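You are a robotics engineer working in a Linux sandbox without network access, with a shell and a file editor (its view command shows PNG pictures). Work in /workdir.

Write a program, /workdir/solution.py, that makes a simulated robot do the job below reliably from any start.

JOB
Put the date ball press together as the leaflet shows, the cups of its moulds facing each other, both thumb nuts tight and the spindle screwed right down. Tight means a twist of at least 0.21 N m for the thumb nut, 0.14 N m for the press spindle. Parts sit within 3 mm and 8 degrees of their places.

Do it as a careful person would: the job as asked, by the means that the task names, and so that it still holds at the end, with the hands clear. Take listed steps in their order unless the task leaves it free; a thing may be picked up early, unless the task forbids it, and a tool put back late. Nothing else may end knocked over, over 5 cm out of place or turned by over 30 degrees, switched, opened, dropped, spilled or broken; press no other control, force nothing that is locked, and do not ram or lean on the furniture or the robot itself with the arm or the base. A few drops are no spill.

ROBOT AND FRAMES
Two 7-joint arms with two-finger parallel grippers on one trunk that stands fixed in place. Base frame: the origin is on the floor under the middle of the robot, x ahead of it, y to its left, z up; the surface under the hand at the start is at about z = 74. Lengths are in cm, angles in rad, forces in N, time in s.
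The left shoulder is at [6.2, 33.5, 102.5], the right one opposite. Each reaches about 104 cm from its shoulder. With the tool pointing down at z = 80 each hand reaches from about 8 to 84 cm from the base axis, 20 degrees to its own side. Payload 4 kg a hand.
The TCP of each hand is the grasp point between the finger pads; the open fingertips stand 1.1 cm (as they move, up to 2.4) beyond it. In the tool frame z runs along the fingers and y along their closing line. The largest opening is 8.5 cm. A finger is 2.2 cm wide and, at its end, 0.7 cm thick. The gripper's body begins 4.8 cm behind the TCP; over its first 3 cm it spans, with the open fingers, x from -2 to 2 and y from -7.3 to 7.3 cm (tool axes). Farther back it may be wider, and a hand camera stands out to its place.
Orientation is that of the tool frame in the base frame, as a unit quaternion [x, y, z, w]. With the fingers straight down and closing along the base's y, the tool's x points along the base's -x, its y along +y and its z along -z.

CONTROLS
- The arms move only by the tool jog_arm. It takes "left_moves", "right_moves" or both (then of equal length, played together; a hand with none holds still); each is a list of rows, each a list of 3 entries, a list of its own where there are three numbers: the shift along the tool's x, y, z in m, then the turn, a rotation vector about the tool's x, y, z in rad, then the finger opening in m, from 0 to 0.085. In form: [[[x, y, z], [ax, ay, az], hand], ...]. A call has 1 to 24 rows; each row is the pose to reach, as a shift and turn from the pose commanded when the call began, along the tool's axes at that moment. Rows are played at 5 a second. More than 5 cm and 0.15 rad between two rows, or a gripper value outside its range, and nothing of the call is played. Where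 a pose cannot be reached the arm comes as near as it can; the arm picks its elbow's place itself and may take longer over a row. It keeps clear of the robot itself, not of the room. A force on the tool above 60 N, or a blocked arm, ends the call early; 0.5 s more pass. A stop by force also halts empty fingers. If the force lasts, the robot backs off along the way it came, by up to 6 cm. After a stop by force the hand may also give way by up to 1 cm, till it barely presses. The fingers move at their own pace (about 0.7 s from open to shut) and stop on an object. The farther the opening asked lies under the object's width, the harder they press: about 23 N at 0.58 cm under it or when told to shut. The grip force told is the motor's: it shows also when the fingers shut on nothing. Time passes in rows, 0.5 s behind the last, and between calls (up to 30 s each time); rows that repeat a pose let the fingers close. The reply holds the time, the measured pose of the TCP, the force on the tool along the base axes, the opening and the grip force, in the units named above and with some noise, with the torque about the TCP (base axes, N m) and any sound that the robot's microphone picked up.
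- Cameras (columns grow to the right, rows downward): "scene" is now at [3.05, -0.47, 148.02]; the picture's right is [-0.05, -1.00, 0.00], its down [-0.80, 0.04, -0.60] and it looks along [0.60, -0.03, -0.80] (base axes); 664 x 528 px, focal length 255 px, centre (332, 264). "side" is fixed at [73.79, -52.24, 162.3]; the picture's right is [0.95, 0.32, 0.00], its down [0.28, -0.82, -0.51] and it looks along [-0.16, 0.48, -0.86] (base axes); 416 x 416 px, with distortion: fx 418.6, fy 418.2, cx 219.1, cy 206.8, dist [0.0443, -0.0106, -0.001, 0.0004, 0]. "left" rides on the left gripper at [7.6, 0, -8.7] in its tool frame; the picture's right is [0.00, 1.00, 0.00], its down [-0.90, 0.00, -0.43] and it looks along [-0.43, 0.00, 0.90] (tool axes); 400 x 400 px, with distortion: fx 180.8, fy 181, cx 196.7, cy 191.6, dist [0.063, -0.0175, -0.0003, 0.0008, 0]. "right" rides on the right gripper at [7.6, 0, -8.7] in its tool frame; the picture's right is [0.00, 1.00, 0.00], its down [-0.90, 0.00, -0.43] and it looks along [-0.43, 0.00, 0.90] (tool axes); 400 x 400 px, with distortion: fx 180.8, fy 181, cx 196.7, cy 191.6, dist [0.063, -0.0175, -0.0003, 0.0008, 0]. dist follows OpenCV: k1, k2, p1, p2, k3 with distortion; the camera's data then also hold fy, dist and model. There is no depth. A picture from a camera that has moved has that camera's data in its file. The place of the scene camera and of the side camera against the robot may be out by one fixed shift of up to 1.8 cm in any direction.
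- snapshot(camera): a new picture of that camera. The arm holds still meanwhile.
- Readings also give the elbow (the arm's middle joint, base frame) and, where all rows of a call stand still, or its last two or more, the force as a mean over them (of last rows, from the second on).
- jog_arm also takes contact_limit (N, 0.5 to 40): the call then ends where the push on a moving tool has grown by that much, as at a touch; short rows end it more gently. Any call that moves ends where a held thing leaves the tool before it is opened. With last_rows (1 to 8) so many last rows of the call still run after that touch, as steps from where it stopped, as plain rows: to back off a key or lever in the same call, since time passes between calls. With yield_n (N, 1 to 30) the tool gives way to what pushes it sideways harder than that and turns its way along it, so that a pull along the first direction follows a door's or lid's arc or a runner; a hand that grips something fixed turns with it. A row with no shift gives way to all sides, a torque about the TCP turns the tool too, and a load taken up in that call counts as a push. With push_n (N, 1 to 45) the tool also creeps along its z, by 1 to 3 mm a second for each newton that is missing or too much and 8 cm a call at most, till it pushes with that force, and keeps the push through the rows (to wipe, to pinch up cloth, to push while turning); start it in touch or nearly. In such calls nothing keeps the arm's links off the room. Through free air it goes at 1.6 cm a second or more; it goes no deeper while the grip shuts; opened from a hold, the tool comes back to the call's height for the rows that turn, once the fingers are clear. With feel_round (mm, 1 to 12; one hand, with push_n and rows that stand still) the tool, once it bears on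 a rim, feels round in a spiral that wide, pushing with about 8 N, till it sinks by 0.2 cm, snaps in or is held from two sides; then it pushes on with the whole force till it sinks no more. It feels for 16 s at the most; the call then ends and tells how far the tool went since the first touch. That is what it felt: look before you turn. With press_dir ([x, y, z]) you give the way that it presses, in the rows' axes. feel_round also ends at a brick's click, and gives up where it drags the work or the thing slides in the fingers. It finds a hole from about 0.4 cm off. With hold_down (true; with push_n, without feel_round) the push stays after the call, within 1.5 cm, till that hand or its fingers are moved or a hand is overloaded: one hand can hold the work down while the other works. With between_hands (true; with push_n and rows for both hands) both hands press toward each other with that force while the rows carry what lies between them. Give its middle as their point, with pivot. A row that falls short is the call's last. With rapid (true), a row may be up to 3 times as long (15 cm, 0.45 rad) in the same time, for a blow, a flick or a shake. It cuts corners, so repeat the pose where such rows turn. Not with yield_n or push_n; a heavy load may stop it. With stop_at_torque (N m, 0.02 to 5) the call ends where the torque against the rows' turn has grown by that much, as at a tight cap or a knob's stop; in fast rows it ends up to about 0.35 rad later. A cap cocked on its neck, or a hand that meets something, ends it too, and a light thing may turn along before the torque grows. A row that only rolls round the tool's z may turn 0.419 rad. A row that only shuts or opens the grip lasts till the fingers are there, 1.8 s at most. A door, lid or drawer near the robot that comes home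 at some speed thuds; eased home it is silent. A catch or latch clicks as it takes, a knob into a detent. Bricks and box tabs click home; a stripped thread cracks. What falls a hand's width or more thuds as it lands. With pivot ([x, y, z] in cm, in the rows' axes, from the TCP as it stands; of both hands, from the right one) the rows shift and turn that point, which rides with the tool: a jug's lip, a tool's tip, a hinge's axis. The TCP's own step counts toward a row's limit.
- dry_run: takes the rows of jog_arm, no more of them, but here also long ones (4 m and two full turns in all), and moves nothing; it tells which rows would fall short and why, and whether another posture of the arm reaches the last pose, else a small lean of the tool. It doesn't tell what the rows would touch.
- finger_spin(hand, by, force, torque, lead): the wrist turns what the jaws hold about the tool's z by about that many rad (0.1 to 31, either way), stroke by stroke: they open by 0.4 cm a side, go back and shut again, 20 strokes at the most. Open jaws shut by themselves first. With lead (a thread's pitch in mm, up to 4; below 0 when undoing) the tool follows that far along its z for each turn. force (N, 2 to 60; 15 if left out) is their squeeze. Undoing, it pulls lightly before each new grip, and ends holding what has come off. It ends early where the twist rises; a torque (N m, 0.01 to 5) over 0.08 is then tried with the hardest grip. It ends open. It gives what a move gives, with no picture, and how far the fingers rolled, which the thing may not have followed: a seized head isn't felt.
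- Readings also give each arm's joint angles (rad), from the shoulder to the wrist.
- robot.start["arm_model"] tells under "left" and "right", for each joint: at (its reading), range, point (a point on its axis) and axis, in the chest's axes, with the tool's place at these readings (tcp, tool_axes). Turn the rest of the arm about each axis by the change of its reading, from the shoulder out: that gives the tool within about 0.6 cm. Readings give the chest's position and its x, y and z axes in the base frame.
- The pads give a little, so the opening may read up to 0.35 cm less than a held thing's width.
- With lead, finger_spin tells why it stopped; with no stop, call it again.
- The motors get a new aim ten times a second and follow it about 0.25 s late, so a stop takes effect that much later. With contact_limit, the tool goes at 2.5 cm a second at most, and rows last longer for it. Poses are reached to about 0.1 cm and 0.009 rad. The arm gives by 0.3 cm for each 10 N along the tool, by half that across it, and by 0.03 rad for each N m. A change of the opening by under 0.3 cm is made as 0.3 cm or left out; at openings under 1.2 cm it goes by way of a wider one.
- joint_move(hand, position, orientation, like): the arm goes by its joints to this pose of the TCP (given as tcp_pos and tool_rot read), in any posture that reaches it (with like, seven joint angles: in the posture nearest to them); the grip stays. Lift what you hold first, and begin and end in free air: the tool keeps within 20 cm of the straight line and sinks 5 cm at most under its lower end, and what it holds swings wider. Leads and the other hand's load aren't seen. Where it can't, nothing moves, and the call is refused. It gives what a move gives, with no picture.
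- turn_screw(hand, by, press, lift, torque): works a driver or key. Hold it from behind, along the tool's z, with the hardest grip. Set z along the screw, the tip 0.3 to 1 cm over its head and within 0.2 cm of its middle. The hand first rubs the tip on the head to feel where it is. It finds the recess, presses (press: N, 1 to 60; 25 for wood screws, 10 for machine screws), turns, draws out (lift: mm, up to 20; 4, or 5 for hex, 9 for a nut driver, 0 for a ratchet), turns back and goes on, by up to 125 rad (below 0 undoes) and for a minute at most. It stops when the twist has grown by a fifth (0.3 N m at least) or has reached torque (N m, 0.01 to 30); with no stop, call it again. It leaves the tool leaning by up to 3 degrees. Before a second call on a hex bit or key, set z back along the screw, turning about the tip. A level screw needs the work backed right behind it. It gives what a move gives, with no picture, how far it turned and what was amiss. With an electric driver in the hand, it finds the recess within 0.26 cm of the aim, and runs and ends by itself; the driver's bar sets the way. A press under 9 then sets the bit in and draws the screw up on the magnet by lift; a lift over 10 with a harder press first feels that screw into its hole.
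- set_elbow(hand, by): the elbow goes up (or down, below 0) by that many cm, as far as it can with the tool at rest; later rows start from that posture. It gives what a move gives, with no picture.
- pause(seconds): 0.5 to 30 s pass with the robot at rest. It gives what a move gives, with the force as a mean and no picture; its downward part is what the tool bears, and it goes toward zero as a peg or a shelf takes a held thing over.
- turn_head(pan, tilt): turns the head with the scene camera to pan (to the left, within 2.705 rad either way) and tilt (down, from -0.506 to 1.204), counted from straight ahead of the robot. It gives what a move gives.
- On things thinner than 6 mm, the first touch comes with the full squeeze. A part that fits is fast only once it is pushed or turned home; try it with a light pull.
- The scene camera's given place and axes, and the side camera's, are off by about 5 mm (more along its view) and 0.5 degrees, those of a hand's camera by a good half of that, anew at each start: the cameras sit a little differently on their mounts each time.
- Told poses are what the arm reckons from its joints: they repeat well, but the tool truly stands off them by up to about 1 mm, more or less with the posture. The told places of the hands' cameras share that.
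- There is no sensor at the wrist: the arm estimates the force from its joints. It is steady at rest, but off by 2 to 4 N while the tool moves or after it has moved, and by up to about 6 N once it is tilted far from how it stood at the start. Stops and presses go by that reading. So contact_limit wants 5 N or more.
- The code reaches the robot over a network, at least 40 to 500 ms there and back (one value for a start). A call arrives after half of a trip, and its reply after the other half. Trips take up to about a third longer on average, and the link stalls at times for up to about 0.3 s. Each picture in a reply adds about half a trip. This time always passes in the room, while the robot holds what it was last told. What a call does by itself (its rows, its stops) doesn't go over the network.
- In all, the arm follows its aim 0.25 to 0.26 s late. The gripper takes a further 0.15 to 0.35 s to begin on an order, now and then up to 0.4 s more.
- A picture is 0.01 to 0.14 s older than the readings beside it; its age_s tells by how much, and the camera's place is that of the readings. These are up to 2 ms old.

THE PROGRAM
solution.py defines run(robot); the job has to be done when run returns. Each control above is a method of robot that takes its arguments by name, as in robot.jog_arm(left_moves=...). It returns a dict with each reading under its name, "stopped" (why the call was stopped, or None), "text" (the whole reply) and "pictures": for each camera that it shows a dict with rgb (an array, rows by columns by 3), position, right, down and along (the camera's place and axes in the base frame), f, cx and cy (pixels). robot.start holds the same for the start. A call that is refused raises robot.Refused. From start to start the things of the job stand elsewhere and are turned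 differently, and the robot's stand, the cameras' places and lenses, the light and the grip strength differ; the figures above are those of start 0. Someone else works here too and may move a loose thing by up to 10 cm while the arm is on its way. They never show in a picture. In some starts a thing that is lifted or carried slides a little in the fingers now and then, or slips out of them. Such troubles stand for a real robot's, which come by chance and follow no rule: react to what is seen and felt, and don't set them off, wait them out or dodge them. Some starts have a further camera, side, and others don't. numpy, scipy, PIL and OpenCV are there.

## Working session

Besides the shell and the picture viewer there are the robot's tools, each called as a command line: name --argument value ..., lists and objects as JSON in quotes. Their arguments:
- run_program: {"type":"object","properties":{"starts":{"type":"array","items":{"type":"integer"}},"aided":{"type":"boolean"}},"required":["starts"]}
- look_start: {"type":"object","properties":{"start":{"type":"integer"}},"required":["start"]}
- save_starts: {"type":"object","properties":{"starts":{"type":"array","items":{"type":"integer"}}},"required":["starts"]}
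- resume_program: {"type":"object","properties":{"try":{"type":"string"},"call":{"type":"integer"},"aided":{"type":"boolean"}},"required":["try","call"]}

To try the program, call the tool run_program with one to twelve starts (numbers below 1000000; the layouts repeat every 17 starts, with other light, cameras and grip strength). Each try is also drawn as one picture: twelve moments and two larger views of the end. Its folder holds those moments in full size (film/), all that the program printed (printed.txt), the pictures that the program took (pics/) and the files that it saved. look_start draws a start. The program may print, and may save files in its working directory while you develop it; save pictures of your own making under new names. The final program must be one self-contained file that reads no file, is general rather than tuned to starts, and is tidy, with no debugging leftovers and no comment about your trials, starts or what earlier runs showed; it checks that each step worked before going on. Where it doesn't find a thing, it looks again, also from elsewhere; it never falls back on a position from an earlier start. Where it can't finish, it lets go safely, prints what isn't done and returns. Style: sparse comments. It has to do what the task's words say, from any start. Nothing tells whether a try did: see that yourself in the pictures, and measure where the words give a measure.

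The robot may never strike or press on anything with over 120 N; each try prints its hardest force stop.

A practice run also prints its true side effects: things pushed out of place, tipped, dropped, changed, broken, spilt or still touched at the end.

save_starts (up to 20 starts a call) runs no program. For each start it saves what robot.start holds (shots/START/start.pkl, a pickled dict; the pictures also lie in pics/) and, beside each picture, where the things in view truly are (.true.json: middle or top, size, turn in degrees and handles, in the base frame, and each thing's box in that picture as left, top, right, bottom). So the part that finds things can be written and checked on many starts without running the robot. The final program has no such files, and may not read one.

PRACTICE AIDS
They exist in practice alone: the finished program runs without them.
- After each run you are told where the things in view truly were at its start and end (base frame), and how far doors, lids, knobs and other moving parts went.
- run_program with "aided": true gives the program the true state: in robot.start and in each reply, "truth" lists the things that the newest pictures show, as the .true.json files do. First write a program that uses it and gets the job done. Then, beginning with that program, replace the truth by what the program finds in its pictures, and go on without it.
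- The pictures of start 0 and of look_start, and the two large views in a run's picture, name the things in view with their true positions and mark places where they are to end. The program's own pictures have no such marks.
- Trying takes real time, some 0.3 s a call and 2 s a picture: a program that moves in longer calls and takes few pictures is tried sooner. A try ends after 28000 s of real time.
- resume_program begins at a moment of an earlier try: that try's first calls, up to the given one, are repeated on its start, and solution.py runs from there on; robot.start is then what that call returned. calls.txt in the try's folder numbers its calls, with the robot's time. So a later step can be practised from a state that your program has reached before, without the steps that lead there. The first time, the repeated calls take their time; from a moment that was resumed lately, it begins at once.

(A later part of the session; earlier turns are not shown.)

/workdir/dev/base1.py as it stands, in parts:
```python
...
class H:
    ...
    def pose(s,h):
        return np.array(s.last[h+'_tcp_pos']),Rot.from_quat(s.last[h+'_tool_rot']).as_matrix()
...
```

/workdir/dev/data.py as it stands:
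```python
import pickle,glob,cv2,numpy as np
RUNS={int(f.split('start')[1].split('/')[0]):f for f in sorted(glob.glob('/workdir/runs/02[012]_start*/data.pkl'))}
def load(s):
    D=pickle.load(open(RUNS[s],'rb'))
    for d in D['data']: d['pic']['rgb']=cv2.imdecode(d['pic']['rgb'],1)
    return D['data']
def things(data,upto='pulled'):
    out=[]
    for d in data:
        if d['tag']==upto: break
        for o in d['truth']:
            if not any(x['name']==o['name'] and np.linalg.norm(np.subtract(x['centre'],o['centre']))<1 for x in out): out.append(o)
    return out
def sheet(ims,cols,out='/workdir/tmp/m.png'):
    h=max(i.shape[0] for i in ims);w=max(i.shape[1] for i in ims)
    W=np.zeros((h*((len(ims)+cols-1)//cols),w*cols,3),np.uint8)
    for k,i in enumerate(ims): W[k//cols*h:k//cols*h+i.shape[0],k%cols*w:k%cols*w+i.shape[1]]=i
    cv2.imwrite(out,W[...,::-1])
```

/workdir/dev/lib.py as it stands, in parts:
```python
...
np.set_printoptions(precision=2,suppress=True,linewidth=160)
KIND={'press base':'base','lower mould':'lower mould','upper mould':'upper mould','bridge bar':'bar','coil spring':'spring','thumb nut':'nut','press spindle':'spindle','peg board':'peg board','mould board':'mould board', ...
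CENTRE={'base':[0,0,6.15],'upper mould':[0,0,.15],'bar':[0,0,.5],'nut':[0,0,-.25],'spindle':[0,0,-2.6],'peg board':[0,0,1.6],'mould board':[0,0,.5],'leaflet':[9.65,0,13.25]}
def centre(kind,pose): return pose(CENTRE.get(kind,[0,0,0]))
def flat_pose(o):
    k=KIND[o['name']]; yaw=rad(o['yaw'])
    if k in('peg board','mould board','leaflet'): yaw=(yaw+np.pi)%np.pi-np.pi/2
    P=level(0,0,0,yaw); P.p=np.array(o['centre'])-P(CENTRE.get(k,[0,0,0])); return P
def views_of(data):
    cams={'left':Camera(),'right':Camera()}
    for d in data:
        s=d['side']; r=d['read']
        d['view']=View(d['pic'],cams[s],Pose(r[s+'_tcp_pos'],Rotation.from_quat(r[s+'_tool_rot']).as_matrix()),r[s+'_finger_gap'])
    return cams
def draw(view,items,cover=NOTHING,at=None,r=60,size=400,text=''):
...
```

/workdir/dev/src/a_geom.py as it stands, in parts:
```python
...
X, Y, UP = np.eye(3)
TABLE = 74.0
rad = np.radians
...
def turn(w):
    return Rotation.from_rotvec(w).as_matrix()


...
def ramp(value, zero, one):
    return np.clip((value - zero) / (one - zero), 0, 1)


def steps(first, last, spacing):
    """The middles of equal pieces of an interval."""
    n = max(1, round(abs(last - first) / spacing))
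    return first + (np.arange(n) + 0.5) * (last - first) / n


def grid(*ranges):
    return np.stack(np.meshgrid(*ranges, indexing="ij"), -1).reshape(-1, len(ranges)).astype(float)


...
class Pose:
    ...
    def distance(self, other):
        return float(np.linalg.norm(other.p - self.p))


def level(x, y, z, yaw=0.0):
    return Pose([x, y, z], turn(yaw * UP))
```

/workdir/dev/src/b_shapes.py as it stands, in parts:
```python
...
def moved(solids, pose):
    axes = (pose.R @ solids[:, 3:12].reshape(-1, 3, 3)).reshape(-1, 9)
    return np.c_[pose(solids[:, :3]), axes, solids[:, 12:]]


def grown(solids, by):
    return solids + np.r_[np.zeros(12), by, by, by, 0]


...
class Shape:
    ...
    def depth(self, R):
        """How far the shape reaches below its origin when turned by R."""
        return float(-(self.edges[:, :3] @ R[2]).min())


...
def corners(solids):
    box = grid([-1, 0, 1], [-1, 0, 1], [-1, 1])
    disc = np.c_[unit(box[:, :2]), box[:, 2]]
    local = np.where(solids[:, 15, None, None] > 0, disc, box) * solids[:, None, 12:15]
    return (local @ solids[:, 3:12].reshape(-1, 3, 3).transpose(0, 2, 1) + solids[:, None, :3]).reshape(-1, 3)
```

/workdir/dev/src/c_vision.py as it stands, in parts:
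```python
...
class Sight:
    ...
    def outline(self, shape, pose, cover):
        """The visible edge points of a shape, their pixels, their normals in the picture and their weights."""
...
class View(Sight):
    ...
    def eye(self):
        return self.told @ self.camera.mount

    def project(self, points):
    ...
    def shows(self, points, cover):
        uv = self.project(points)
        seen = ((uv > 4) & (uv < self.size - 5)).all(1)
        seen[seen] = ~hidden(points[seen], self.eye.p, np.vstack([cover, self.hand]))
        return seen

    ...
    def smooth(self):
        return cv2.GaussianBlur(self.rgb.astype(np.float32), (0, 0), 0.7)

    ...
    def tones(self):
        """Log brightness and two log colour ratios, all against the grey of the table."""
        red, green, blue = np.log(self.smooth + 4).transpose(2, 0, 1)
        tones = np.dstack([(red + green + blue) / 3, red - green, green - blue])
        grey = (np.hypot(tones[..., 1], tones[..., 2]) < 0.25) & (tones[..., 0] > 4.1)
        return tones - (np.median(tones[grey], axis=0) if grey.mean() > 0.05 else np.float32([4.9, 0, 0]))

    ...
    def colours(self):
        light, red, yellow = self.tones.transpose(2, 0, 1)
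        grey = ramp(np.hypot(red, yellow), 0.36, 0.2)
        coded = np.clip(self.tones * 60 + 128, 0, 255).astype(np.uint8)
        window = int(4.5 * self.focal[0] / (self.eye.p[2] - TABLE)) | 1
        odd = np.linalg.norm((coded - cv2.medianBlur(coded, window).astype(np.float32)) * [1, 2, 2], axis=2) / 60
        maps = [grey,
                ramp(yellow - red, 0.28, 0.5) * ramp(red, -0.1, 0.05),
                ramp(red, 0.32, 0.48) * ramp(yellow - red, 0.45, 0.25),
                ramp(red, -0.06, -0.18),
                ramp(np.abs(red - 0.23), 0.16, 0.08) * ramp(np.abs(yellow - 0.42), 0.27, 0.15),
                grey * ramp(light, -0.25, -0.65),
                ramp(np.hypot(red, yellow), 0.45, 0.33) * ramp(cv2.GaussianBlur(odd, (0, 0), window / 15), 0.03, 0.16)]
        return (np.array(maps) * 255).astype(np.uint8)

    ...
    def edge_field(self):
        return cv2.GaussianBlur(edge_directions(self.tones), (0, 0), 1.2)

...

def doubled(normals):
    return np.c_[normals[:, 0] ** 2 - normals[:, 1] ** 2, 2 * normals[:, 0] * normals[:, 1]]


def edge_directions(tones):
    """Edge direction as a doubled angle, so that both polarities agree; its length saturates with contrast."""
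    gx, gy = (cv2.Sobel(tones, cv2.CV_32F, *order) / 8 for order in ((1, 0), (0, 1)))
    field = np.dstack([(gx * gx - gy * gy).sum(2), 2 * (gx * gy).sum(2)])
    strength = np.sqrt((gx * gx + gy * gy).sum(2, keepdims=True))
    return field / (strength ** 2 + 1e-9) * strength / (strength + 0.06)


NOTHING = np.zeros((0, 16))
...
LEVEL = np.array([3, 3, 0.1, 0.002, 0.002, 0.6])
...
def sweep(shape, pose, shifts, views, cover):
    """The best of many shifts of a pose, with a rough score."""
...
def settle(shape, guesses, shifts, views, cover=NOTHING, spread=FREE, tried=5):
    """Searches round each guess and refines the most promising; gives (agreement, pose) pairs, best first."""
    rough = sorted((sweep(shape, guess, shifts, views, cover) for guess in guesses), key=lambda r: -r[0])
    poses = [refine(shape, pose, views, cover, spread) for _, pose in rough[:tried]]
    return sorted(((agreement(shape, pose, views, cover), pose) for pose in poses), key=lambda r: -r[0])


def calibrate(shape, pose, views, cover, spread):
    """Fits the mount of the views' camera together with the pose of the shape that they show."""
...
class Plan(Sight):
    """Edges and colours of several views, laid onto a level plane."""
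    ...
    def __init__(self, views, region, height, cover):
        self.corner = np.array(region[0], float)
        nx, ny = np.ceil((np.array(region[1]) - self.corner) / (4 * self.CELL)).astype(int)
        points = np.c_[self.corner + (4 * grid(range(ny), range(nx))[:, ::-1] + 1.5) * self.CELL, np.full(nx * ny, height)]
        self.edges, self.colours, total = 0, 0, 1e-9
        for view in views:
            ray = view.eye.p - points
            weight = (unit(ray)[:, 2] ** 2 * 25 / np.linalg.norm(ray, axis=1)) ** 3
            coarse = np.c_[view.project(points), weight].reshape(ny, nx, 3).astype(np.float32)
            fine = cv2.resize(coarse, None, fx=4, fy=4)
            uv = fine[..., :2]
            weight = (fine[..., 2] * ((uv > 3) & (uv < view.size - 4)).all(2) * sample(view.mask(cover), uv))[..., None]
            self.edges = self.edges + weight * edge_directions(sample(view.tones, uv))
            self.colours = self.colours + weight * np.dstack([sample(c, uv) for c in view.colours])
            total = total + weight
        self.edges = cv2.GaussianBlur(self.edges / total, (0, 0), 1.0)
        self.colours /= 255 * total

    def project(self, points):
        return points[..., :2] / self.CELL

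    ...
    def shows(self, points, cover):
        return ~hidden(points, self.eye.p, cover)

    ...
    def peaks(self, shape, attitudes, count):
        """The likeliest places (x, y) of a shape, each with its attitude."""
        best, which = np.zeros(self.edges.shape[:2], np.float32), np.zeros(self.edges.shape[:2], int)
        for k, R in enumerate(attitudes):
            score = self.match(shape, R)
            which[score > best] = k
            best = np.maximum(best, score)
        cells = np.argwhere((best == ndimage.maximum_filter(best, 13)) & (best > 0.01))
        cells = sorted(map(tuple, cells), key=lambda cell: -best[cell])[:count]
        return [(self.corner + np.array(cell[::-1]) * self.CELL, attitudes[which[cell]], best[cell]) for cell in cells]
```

```bash
cd /workdir/dev; python - <<'EOF'
p='src/c_vision.py'; s=open(p).read()
a=s.index("        coded = np.clip(self.tones"); b=s.index("        maps = [grey,")
s=s[:a]+'''        cm = self.focal[0] / (self.eye.p[2] - TABLE)
        edges = edge_directions(self.tones, 1.5)
        tangle = blurred(np.linalg.norm(edges, axis=2), 0.7 * cm) - np.linalg.norm(blurred(edges, 0.7 * cm), axis=2)
'''+s[b:]
s=s.replace("ramp(np.hypot(red, yellow), 0.45, 0.33) * ramp(cv2.GaussianBlur(odd, (0, 0), window / 15), 0.03, 0.16)]","ramp(tangle * blurred(ramp(np.hypot(red, yellow), 0.42, 0.25), 0.4 * cm), 0.05, 0.3)]")
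s=s.replace("cv2.GaussianBlur(self.rgb.astype(np.float32), (0, 0), 0.7)","blurred(self.rgb.astype(np.float32), 0.7)")
s=s.replace("cv2.GaussianBlur(edge_directions(self.tones), (0, 0), 1.2)","blurred(edge_directions(self.tones), 1.2)")
s=s.replace("cv2.GaussianBlur(self.edges / total, (0, 0), 1.0)","blurred(self.edges / total, 1.0)")
s=s.replace('''def doubled(normals):''','''def blurred(image, sigma):
    return cv2.GaussianBlur(image, (0, 0), sigma)


def doubled(normals):''')
s=s.replace("def edge_directions(tones):","def edge_directions(tones, grain=0.0):")
s=s.replace('''    return field / (strength ** 2 + 1e-9) * strength / (strength + 0.06)''','''    excess = np.maximum(strength - grain * np.median(strength), 0)
    return field / (strength ** 2 + 1e-9) * excess / (excess + 0.06)''')
s=s.replace("return [(self.corner + np.array(cell[::-1]) * self.CELL, attitudes[which[cell]], best[cell]) for cell in cells]","return [(best[cell], self.corner + np.array(cell[::-1]) * self.CELL, attitudes[which[cell]]) for cell in cells]")
s=s.replace('"""The likeliest places (x, y) of a shape, each with its attitude."""','"""The likeliest places of a shape: score, (x, y) and attitude."""')
open(p,'w').write(s)
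EOF
cat > src/d_scene.py <<'EOF'


# ---------------------------------------------------------------- the things on the table

PLATES = ("lower mould", "upper mould", "bar")
COUNTS = {"base": 1, "mould board": 1, "peg board": 1, "upper mould": 1, "lower mould": 1, "bar": 1,
          "spindle": 1, "nut": 2, "spring": 2}
WORK_AREA = ((34, -58), (90, 58))


def spun(R, first, last, spacing):
    return [turn(rad(yaw) * UP) @ R for yaw in np.arange(first, last, spacing)]


def tipped(degrees, about=Y):
    return turn(rad(degrees) * about)


def rests(kind, upset):
    """The ways a thing may lie, each at all its yaws; upset adds those that only a fall brings about."""
    if "board" in kind:
        return [spun(np.eye(3), -32, 33, 4)]
    if kind == "spindle":
        return [spun(np.eye(3), 0, 60, 20), spun(tipped(93), 0, 360, 12)] + [spun(tipped(180), 0, 60, 20)] * upset
    if kind in ("nut", "spring"):
        return [[np.eye(3)] + spun(tipped(90), 0, 180, 30)]
    ways = [spun(np.eye(3), 0, 180, 5)]
    if upset and kind in PLATES:
        ways += [spun(tipped(90, X), 0, 360, 5), spun(tipped(180, X), 0, 180, 5)]
    return ways


def attitudes(kind, R):
    """Attitudes to try in close views, for a thing that looks like R from above."""
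    if kind in ("nut", "spring"):
        tilts = (18, 36, 54, 72, 90, 115, 140, 162) if kind == "nut" else (30, 60, 90)
        ways = [np.eye(3)] + [tipped(180)] * (kind == "nut")
        return ways + [M for t in tilts for M in spun(tipped(t), 0, 360, 360 / round(14 * np.sin(rad(t)) + 1))]
    if kind == "spindle":
        return [turn(lean * np.cross(UP, R[:, 2])) @ R @ turn(phase * UP) for lean in (-0.25, 0, 0.15) for phase in (0, 0.52)]
    if kind in PLATES:
        return [R @ tipped(roll, X) @ tipped(pitch) for roll, pitch in grid([-16, 0, 16], [-6, 0, 6])]
    return [R]


class Thing:
    def __init__(self, kind, pose):
        self.kind, self.pose, self.shape = kind, pose, SHAPES[kind]

    @property
    def solids(self):
        return moved(self.shape.solids, self.pose)


class Scene:
    def __init__(self):
        self.things = []

    def all(self, kind):
        return [thing for thing in self.things if thing.kind == kind]

    def solids(self, but=None):
        return np.vstack([NOTHING] + [thing.solids for thing in self.things if thing is not but])

    def cover(self, but=None):
        return grown(self.solids(but), -0.1)

    def standing(self, floor, but=None):
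        """The known solids that rise above a floor, made a little larger."""
        solids = self.solids(but)
        tops = corners(solids).reshape(len(solids), 18, 3)[..., 2].max(1, initial=0)
        return grown(solids[tops > floor + 0.9], 0.45)

    def find_leaflet(self, views):
        guesses = [level(x, y, TABLE, rad(yaw)) for x, y, yaw in grid(range(74, 95, 5), range(-25, 26, 5), (-7, 0, 7))]
        shifts = grid(steps(-2.5, 2.5, 0.5), steps(-2.5, 2.5, 0.5), [0])
        return settle(SHAPES["leaflet"], guesses, shifts, views, NOTHING, LEVEL)[0]

    def candidates(self, kind, views, region, count, but=None, upset=False, floor=TABLE + 0.5):
        """Rough poses of what looks like this kind of thing, likeliest first."""
        shape, found = SHAPES[kind], []
        for ways in rests(kind, upset):
            top = np.median(Plan.outline(Plan.__new__(Plan), shape, Pose(R=ways[0]), NOTHING)[0][:, 2])
            plan = Plan(views, region, floor + shape.depth(ways[0]) + top, self.standing(floor, but))
            found += [(score, Pose([*xy, floor + shape.depth(R)], R)) for score, xy, R in plan.peaks(shape, ways, count)]
        return sorted(found, key=lambda f: -f[0])[:count]

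    def fit(self, kind, pose, views, but=None):
        """The agreement and exact pose of a thing that is about at this pose."""
        shape, cover = SHAPES[kind], self.cover(but)
        views = sorted(views, key=lambda view: view.eye.distance(pose) + 50 * ~view.shows(pose.p[None] + UP, NOTHING)[0])[:4]
        wide, narrow = steps(-1.5, 1.5, 0.3), steps(-0.5, 0.5, 0.2)
        if kind not in PLATES + ("spindle", "nut", "spring"):
            return settle(shape, [level(*pose.p[:2], TABLE, pose.yaw)], grid(wide, wide, [0]), views, cover, LEVEL)[0]
        floor = pose.p[2] - shape.depth(pose.R)
        guesses = [Pose([*pose.p[:2], floor + shape.depth(R)], R) for R in attitudes(kind, pose.R)]
        if kind in ("nut", "spring"):
            middle = max((sweep(shape, guess, grid(wide, wide, [-0.5, 0, 0.5]), views, cover) for guess in guesses[::6]),
                         key=lambda r: r[0])[1].p
            return settle(shape, [Pose(middle, guess.R) for guess in guesses], grid(narrow, narrow, narrow), views, cover, tried=10)[0]
        return settle(shape, guesses, grid(wide, wide, [-0.5, 0, 0.5]), views, cover)[0]
EOF
cat > t4.py <<'EOF'
from lib import *
def err(kind,pose,T):
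    tr=min((o for o in T if KIND[o['name']]==kind),key=lambda o:np.linalg.norm(centre(kind,pose)-o['centre']))
    return centre(kind,pose)-tr['centre'],tr
for s in [int(a) for a in sys.argv[1:]] or RUNS:
    D=load(s); cams=views_of(D); T=things(D); V=[d['view'] for d in D if d['tag']=='survey']; t=time.time()
    sc=Scene(); a,P=sc.find_leaflet(V); sc.things.append(Thing('leaflet',P)); out='%d leaf %.2f e%.1f t%.0f'%(s,a,np.linalg.norm(err('leaflet',P,T)[0][:2]),time.time()-t)
    for kind,n in COUNTS.items():
        C=sc.candidates(kind,V,WORK_AREA,n+2); F=[(c,*sc.fit(kind,P,V)) for c,P in C]
        out+=' | '+kind[:2]+kind[-1]+' '+','.join('%d/%d%s'%(c*100,a*100,('*%.1f'%e if (e:=np.linalg.norm(err(kind,P,T)[0]))<2 else '')) for c,a,P in F)
        F.sort(key=lambda f:-f[0]*f[1]); sc.things+=[Thing(kind,P) for c,a,P in F[:n]]
    print(out,round(time.time()-t))
EOF
python t4.py 21 30 34 35 36 37 39 > ../tmp/a.txt & python t4.py 40 41 44 45 47 48 50 > ../tmp/b.txt; wait; cat ../tmp/a.txt ../tmp/b.txt
```

```text
21 leaf 0.75 e0.4 t2 | bae 45/57*0.4,5/8,5/13 | mod 31/50*0.3,22/42,21/43 | ped 25/58*0.3,15/33,14/30 | upd 35/83*0.2,9/15,9/15 | lod 56/77*0.1,34/49,26/50 | bar 21/34,15/49*0.3,7/18 | spe 27/68*0.4,9/24,7/17 | nut 46/88*0.6,36/74*0.4,1/0,1/0 | spg 16/56*0.8,10/25*1.0,3/25,3/15 23
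30 leaf 0.62 e0.2 t2 | bae 34/58*0.6,6/5,3/8 | mod 28/66*0.7,17/24,15/25 | ped 24/75*1.1,11/31,11/19 | upd 40/81*0.6,12/19,10/16 | lod 49/87*0.6,32/49,31/49 | bar 28/58*0.6,8/17,8/15 | spe 20/52*1.4,9/8,9/13 | nut 38/78*1.1,37/75*1.3,1/0,1/0 | spg 15/36*1.1,14/48*0.8,3/1,3/2 23
34 leaf 0.75 e0.4 t2 | bae 47/66*0.5,5/3,5/4 | mod 27/44*0.3,21/37,20/37 | ped 24/54*0.8,13/28,11/30 | upd 40/74*0.4,10/15,8/14 | lod 51/91*0.3,35/51,27/45 | bar 24/56*0.4,12/10,9/18 | spe 48/60*0.5,8/13,8/26 | nut 44/75*0.6,39/50*0.7,1/0,1/0 | spg 28/43*0.6,12/38*0.8,4/2,3/17 23
35 leaf 0.54 e1.2 t2 | bae 43/60*0.5,5/0,4/0 | mod 27/54*0.4,18/42,17/35 | ped 32/75*0.4,13/27,13/17 | upd 39/83*0.4,13/20,10/17 | lod 55/89*0.4,35/50,26/45 | bar 23/53*0.5,8/9,7/13 | spe 24/46*0.5,11/12,11/27 | nut 44/77*0.4,44/76*0.5,1/0,1/0 | spg 14/50*0.3,13/37*1.2,7/10,5/19 22
36 leaf 0.89 e0.3 t2 | bae 51/64*0.3,5/13,5/9 | mod 31/53*0.5,21/39,19/38 | ped 23/50*0.2,10/14,10/17 | upd 45/89*0.5,9/9,8/18 | lod 53/93*0.3,33/52,32/48 | bar 37/84*0.3,9/18,7/10 | spe 51/72*0.1,9/18,7/14 | nut 49/79*0.2,46/79*0.2,1/0,1/0 | spg 22/44*0.2,13/41*0.4,2/25,1/0 22
37 leaf 0.85 e0.1 t2 | bae 43/62*0.2,6/12,5/13 | mod 27/54*0.4,20/47,20/40 | ped 32/82*0.5,13/17,10/27 | upd 40/87*0.3,8/17,7/10 | lod 48/90*0.3,27/43,25/54 | bar 23/64*0.3,12/27,7/9 | spe 18/56*0.5,11/19*1.4,10/18 | nut 50/85*0.4,19/44*0.5,1/0,1/0 | spg 21/37*0.6,13/36*0.6,4/11,4/23 22
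39 leaf 0.54 e0.6 t2 | bae 44/56*0.5,6/10,4/2 | mod 23/25*0.3,19/35,17/28 | ped 19/25*0.7,9/12,8/8 | upd 35/87*0.7,8/17,8/15 | lod 50/83*0.7,32/48,29/53 | bar 32/65*0.7,9/17,8/18 | spe 40/55*0.9,14/19,11/24 | nut 43/81*0.7,43/70*0.7,1/0,1/0 | spg 23/35*1.0,12/31*0.2,7/11,3/16 23
40 leaf 0.59 e0.3 t2 | bae 46/73*0.2,5/10,4/3 | mod 23/41*0.3,19/35,19/37 | ped 29/74*0.5,15/35,13/28 | upd 43/82*0.2,9/15,5/13 | lod 52/86*0.2,33/50,30/46 | bar 26/63*0.2,10/15,9/12 | spe 18/57*0.2,10/16,9/19*1.8 | nut 45/71*0.2,42/69*0.5,1/0,1/0 | spg 27/40*0.7,12/36*0.9,5/68,3/9 22
41 leaf 0.67 e0.6 t2 | bae 41/53*0.3,11/17,5/8 | mod 26/41*0.6,19/39,18/42 | ped 30/77*0.3,11/25,7/18 | upd 37/90*0.5,10/17,9/18 | lod 51/94*0.5,33/51,25/45 | bar 24/69*0.6,19/27,7/15 | spe 16/48*0.3,8/15,8/22 | nut 44/77*0.5,29/54*0.3,1/0,1/0 | spg 13/26*0.4,13/37*0.7,5/20,4/15 23
44 leaf 0.75 e0.2 t2 | bae 45/76*0.3,5/12,4/6 | mod 33/59*0.4,17/36,15/33 | ped 15/39*0.3,13/24,9/17 | upd 42/86*0.3,7/18,7/12 | lod 48/90*0.3,25/42,23/52 | bar 20/68*0.2,16/32,9/17 | spe 17/53*0.1,12/20,10/16 | nut 46/86*0.2,26/63*0.2,4/0,3/0 | spg 28/38*0.2,13/27*0.4,4/11,3/49 22
45 leaf 0.76 e0.2 t2 | bae 46/49*0.3,5/12,5/12 | mod 35/56*0.2,20/35,20/32 | ped 33/73*0.4,14/29,12/27 | upd 41/81*0.1,9/18,6/9 | lod 59/87*0.1,37/50,37/49 | bar 32/66*0.3,9/16,7/12 | spe 15/57*0.5,10/10,9/14 | nut 47/81*0.6,45/83*0.6,1/0,1/0 | spg 13/32*0.6,10/26*0.5,5/33,5/51 21
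47 leaf 0.80 e0.1 t2 | bae 48/84*0.1,8/9,5/14 | mod 31/59*0.3,18/36,18/44 | ped 28/82*0.1,12/31,12/27 | upd 41/92*0.2,12/19,10/16 | lod 56/83*0.2,34/46,33/50 | bar 27/57*0.2,9/19,8/18 | spe 19/53*0.2,10/14,10/8 | nut 49/71*0.1,46/79*0.1,1/0,1/0 | spg 18/50*0.6,13/41*0.3,3/6,2/4 23
48 leaf 0.87 e0.2 t2 | bae 46/66*0.3,6/10,5/2 | mod 28/50*0.3,21/39,20/40 | ped 24/63*0.5,12/36,6/16 | upd 41/83*0.2,11/9,6/15 | lod 51/82*0.2,30/50,30/48 | bar 25/81*0.3,12/32,10/18 | spe 46/75*0.6,7/11,7/20 | nut 46/90*0.4,20/51*0.3,1/0,1/0 | spg 24/44*0.4,10/23*0.2,2/32,2/48 22
50 leaf 0.74 e0.6 t2 | bae 44/70*0.6,6/9,5/7 | mod 28/42*0.6,22/39,21/28 | ped 24/49*0.5,11/28,8/20 | upd 45/86*0.6,8/15,5/15 | lod 51/80*0.5,33/48,31/50 | bar 23/53*0.6,12/32,7/16 | spe 31/72*0.7,8/27,8/30 | nut 45/76*0.7,19/44*0.9,1/0,1/0 | spg 15/59*0.9,9/25,7/49*0.8,4/39 23
```

```bash
cd /workdir/dev; python - <<'EOF'
p='src/d_scene.py'; s=open(p).read()
s=s.replace('''COUNTS = {"base": 1, "mould board": 1, "peg board": 1, "upper mould": 1, "lower mould": 1, "bar": 1,
          "spindle": 1, "nut": 2, "spring": 2}''','''COUNTS = {"base": 1, "upper mould": 1, "lower mould": 1, "bar": 1, "mould board": 1,
          "spindle": 1, "nut": 2, "peg board": 1, "spring": 2}''')
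s+='''
    def search(self, kind, views, region, count, but=None, upset=False, floor=TABLE + 0.5):
        """The best finds as (agreement, pose), at least 2 cm apart."""
        rough = self.candidates(kind, views, region, count + 2, but, upset, floor)
        bar = 0.6 * rough[:count][-1][0] if rough else 0
        fits = [(score, *self.fit(kind, pose, views, but)) for score, pose in rough if score > bar]
        found = []
        for _, quality, pose in sorted(fits, key=lambda f: -f[0] ** 1.5 * f[1]):
            if all(pose.distance(other) > 2 for _, other in found):
                found.append((quality, pose))
        return found[:count]

    def survey(self, views):
        self.things = [Thing("leaflet", self.find_leaflet(views)[1])]
        for kind, count in COUNTS.items():
            self.things += [Thing(kind, pose) for _, pose in self.search(kind, views, WORK_AREA, count)]
'''
open(p,'w').write(s)
EOF
cat > t5.py <<'EOF'
from lib import *
import pickle
def err(kind,pose,T):
    tr=min((o for o in T if KIND[o['name']]==kind),key=lambda o:np.linalg.norm(centre(kind,pose)-o['centre']))
    return centre(kind,pose)-tr['centre'],tr
for s in [int(a) for a in sys.argv[1:]] or RUNS:
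    D=load(s); cams=views_of(D); T=things(D); V=[d['view'] for d in D if d['tag']=='survey']; t=time.time()
    sc=Scene(); sc.survey(V); out='%d survey '%s+' '.join('%s%.1f'%(th.kind[:2],e) for th in sc.things if (e:=np.linalg.norm(err(th.kind,th.pose,T)[0]))>1)+' n%d t%.0f'%(len(sc.things),time.time()-t)
    B=[o for d in D if d['tag']=='calib' for o in d['truth'] if o['name']=='press base'][0]
    for side in cams:
        W=[d['view'] for d in D if d['tag']=='calib' and d['side']==side]
        if W: calibrate(SHAPES['base'],flat_pose(B),W,NOTHING,np.array([3,3,.05,.002,.002,.6]))
    pickle.dump(([(th.kind,th.pose.p,th.pose.R) for th in sc.things],{k:(c.mount.p,c.mount.R) for k,c in cams.items()}),open('../tmp/scene%d.pkl'%s,'wb'))
    print(out)
EOF
cat > t6.py <<'EOF'
from lib import *
import pickle
def err(kind,pose,T):
    tr=min((o for o in T if KIND[o['name']]==kind),key=lambda o:np.linalg.norm(centre(kind,pose)-o['centre']))
    return centre(kind,pose)-tr['centre'],tr
kinds=sys.argv[1].split(','); ims=[]; E=[]
for s in [int(a) for a in sys.argv[2:]] or RUNS:
    D=load(s); cams=views_of(D); T=things(D); th,mounts=pickle.load(open('../tmp/scene%d.pkl'%s,'rb'))
    for k in cams: cams[k].mount=Pose(*mounts[k])
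    sc=Scene(); sc.things=[Thing(k,Pose(p,R)) for k,p,R in th]; out=''; t=time.time()
    for thing in sc.things:
        if thing.kind not in kinds: continue
        W=[d for d in D if KIND.get(d['tag'])==thing.kind]
        pairs=[[W[i]['view'],W[i+1]['view']] for i in range(0,len(W)-1,2)]
        if not pairs: continue
        V=min(pairs,key=lambda p:np.linalg.norm(np.mean([v.project(thing.pose.p) for v in p],0)-[197,148]))
        c=thing.pose.p[:2]; F=sc.search(thing.kind,V,(c-13,c+13),1,thing)
        if not F: out+=' | none'; continue
        a,P=F[0]; e,tr=err(thing.kind,P,T); dt=np.degrees(P.tilt)-tr['tilt']
        if thing.kind=='spring': dt=min(np.degrees(P.tilt),180-np.degrees(P.tilt))-tr['tilt']
        out+=' | %s a%.2f %s t%d%+.0f'%(thing.kind[:3],a,e,tr['tilt'],dt); E.append(np.r_[e,dt])
        ims+=[draw(v,[(thing.shape,P)],sc.cover(thing),at=centre(thing.kind,P),r={'nut':22,'spring':22,'spindle':45}.get(thing.kind,100),size=150,text='%d t%d%+.0f'%(s,tr['tilt'],dt)) for v in V]
    print(s,out,round(time.time()-t))
print(np.mean(E,0),np.std(E,0)); sheet(ims,10,'/workdir/tmp/%s.png'%kinds[0][:3])
EOF
python t5.py 21 30 34 35 36 37 39 > ../tmp/a.txt & python t5.py 40 41 44 45 47 48 50 > ../tmp/b.txt; wait; cat ../tmp/a.txt ../tmp/b.txt
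python t6.py nut > ../tmp/a.txt & python t6.py spring > ../tmp/b.txt; wait; cat ../tmp/a.txt ../tmp/b.txt
```

```text
21 survey sp1.0 n12 t15
30 survey sp1.4 nu1.1 nu1.3 pe1.1 sp1.1 n12 t15
34 survey  n12 t14
35 survey le1.2 sp1.2 n12 t14
36 survey  n12 t15
37 survey  n12 t15
39 survey sp1.1 n12 t16
40 survey  n12 t15
41 survey  n12 t15
44 survey  n12 t14
45 survey  n12 t15
47 survey  n12 t15
48 survey  n12 t15
50 survey  n12 t17
21  | nut a0.87 [ 0.09 -0.04  0.14] t0+5 | nut a0.87 [0.06 0.07 0.11] t18+2 2
30  | nut a0.85 [ 0.08 -0.1  -0.37] t0+10 | nut a0.85 [ 0.14 -0.15 -0.34] t0+14 2
34  | nut a0.78 [ 0.07 -0.06 -0.1 ] t0+8 | nut a0.72 [ 0.19 -0.07 -0.17] t0+17 2
35  | nut a0.77 [ 0.08 -0.08 -0.08] t0+14 | nut a0.80 [ 0.01 -0.07 -0.11] t0+9 2
36  | nut a0.79 [ 0.09 -0.09 -0.17] t0+9 | nut a0.78 [ 0.07 -0.09 -0.11] t0+9 2
37  | nut a0.82 [ 0.15 -0.02 -0.17] t0+8 | nut a0.69 [ 0.06 -0.06 -0.17] t54+3 2
39  | nut a0.79 [-0.13  0.07 -0.19] t0+8 | nut a0.82 [-0.14  0.09 -0.18] t0+9 2
40  | nut a0.73 [ 0.25 -0.01 -0.23] t0+8 | nut a0.70 [ 0.24 -0.02 -0.27] t0+6 2
41  | nut a0.77 [ 0.11  0.09 -0.08] t0+8 | nut a0.71 [-0.01  0.13 -0.1 ] t18+0 2
44  | nut a0.75 [ 0.14 -0.01 -0.15] t0+8 | nut a0.75 [ 0.12  0.01 -0.07] t16+2 2
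45  | nut a0.75 [ 0.11 -0.   -0.06] t0+5 | nut a0.78 [ 0.1   0.01 -0.03] t0+9 2
47  | nut a0.81 [ 0.16 -0.05 -0.03] t0+13 | nut a0.82 [ 0.14  0.02 -0.02] t0+9 2
48  | nut a0.82 [ 0.15  0.16 -0.08] t0+7 | nut a0.80 [ 0.02  0.08 -0.23] t51+3 2
50  | nut a0.80 [-0.04 -0.06  0.06] t0+8 | nut a0.49 [-0.08 -0.15  0.29] t90-15 2
[ 0.08 -0.01 -0.1   7.01] [0.09 0.08 0.14 5.69]
21  | spr a0.76 [ 0.1  -0.03 -0.15] t0+1 | spr a0.61 [ 0.47 -0.26  0.06] t0+24 1
30  | spr a0.55 [ 0.32 -0.2  -0.05] t0+22 | spr a0.52 [ 0.   -0.03 -0.4 ] t0+3 1
34  | spr a0.49 [-0.02 -0.07 -0.05] t0+2 | spr a0.52 [ 0.04 -0.11 -0.1 ] t0+3 1
35  | spr a0.60 [ 0.08 -0.09  0.12] t0+6 | spr a0.30 [-0.11  0.25 -0.09] t90-23 1
36  | spr a0.56 [-0.05 -0.06 -0.14] t0+0 | spr a0.57 [ 0.11 -0.12 -0.02] t0+6 1
37  | spr a0.57 [ 0.03 -0.05 -0.1 ] t0+2 | spr a0.44 [ 0.01 -0.12 -0.52] t90-25 1
39  | spr a0.65 [-0.15  0.08 -0.29] t0+2 | spr a0.52 [ 0.09  0.39 -0.29] t90-17 1
40  | spr a0.40 [ 0.21 -0.05 -0.28] t0+2 | spr a0.11 [-0.4   0.33  0.05] t90-22 1
41  | spr a0.53 [ 0.1   0.07 -0.03] t0+5 | spr a0.45 [ 0.04  0.17 -0.17] t0+2 1
44  | spr a0.44 [ 0.06 -0.01 -0.09] t0+3 | spr a0.57 [ 0.14  0.01 -0.12] t90-27 1
45  | spr a0.48 [ 0.04 -0.04  0.13] t90-2 | spr a0.63 [ 0.09  0.01 -0.14] t0+3 1
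47  | spr a0.54 [-0.03  0.02 -0.3 ] t0+61 | spr a0.57 [ 0.44  0.17 -0.06] t0+19 1
48  | spr a0.63 [ 0.09  0.17 -0.2 ] t0+0 | spr a0.54 [ 0.09  0.11 -0.13] t90-3 1
50  | spr a0.64 [-0.02 -0.04 -0.02] t90-3 | spr a0.66 [-0.09  0.02 -0.02] t0+0 1
[ 0.06  0.02 -0.12  1.54] [ 0.17  0.15  0.15 16.8 ]
```

View /workdir/tmp/nut.png

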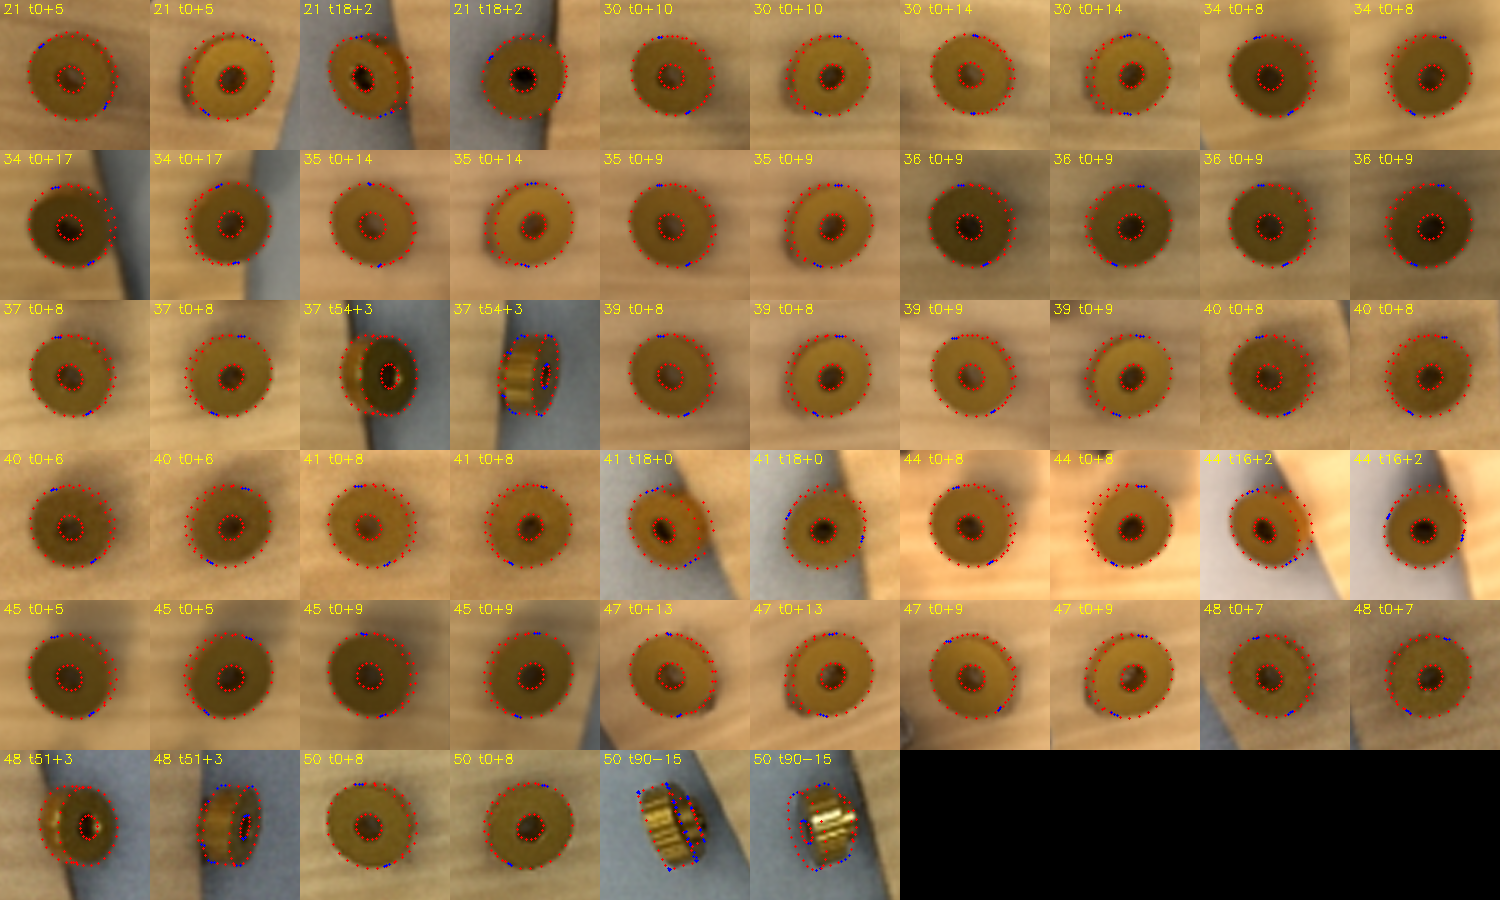

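View /workdir/tmp/spr.png

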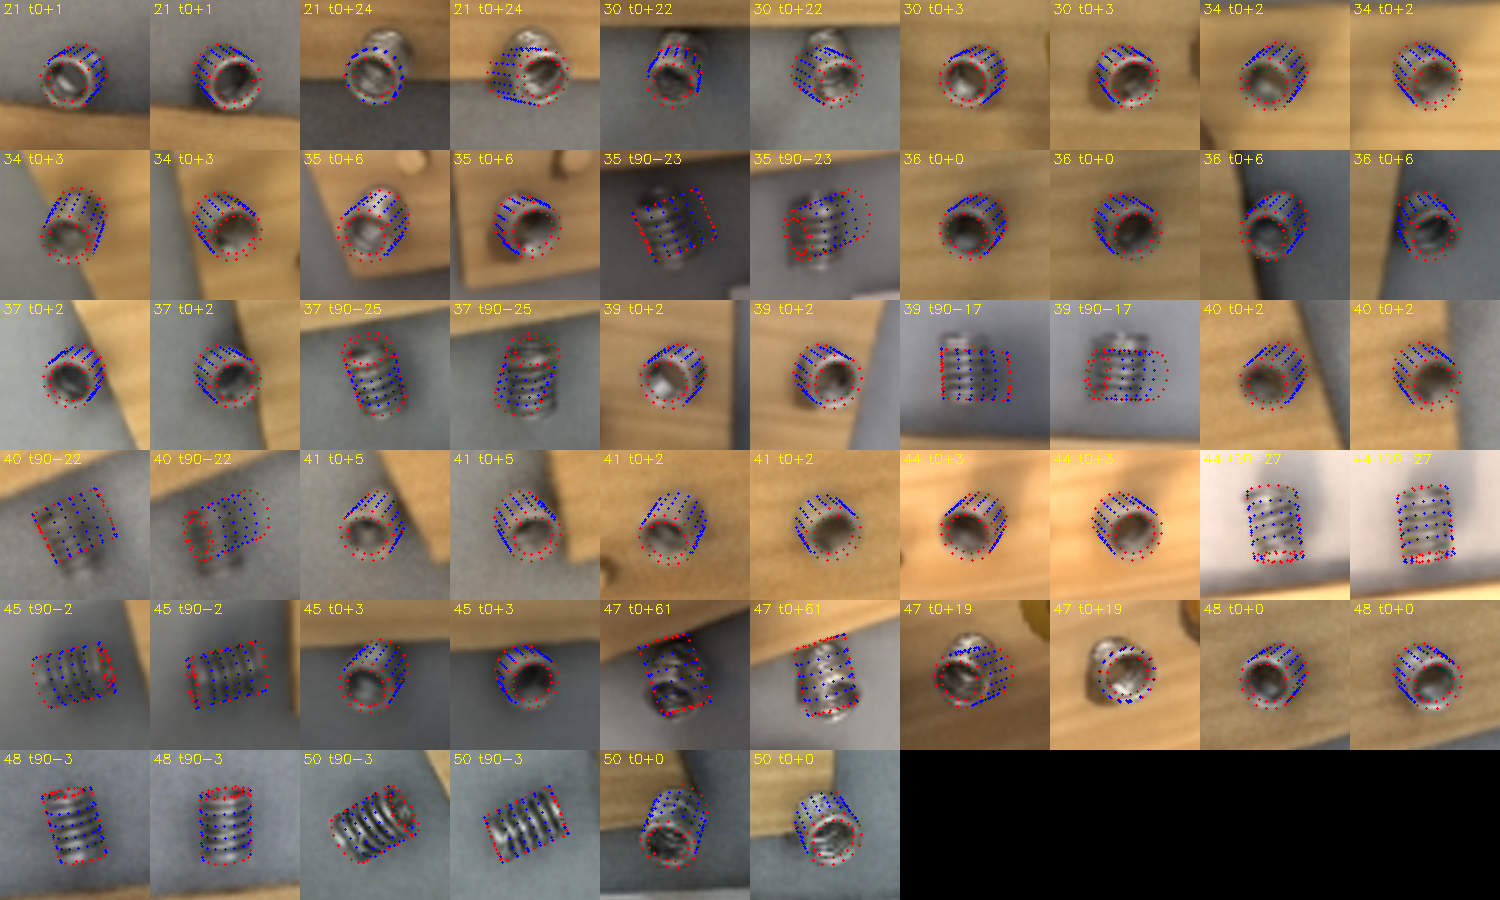

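```bash
cd /workdir/dev; cat > t7.py <<'EOF'
from lib import *
def coil(view):
    cm=view.focal[0]/(view.eye.p[2]-TABLE)
    coded=np.clip(view.tones*60+128,0,255).astype(np.uint8)
    odd=(view.tones*60+127.5-cv2.medianBlur(coded,int(5.5*cm)|1))/60
    odd=odd.astype(np.float32)
    g=np.hypot(*(cv2.Sobel(odd[...,0],cv2.CV_32F,*o)/8 for o in((1,0),(0,1))))
    g=np.maximum(g-1.5*np.median(g),0)
    g=cv2.morphologyEx(g,cv2.MORPH_CLOSE,cv2.getStructuringElement(cv2.MORPH_ELLIPSE,(int(.7*cm)|1,)*2))
    return ramp(g*20+np.maximum(-odd[...,1]-odd[...,2],0)*2.5,.2,.8)*ramp(np.hypot(view.tones[...,1],view.tones[...,2]),.5,.35)
ims=[]
for s in RUNS:
    D=load(s); views_of(D); T=[o for o in things(D) if o['name']=='coil spring']
    for d in [d for d in D if d['tag']=='coil spring'][::2]:
        v=d['view']; o=min(T,key=lambda o:np.linalg.norm(v.project(np.array(o['centre']))-[197,148]))
        ims.append(draw(v,[],at=o['centre'],r=24,size=110,text=str(s)))
        m=coil(v); v.rgb=np.repeat((m*255).astype(np.uint8)[...,None],3,2); ims.append(draw(v,[],at=o['centre'],r=24,size=110))
sheet(ims,12)
EOF
python t7.py
```

```text
(no output)
```

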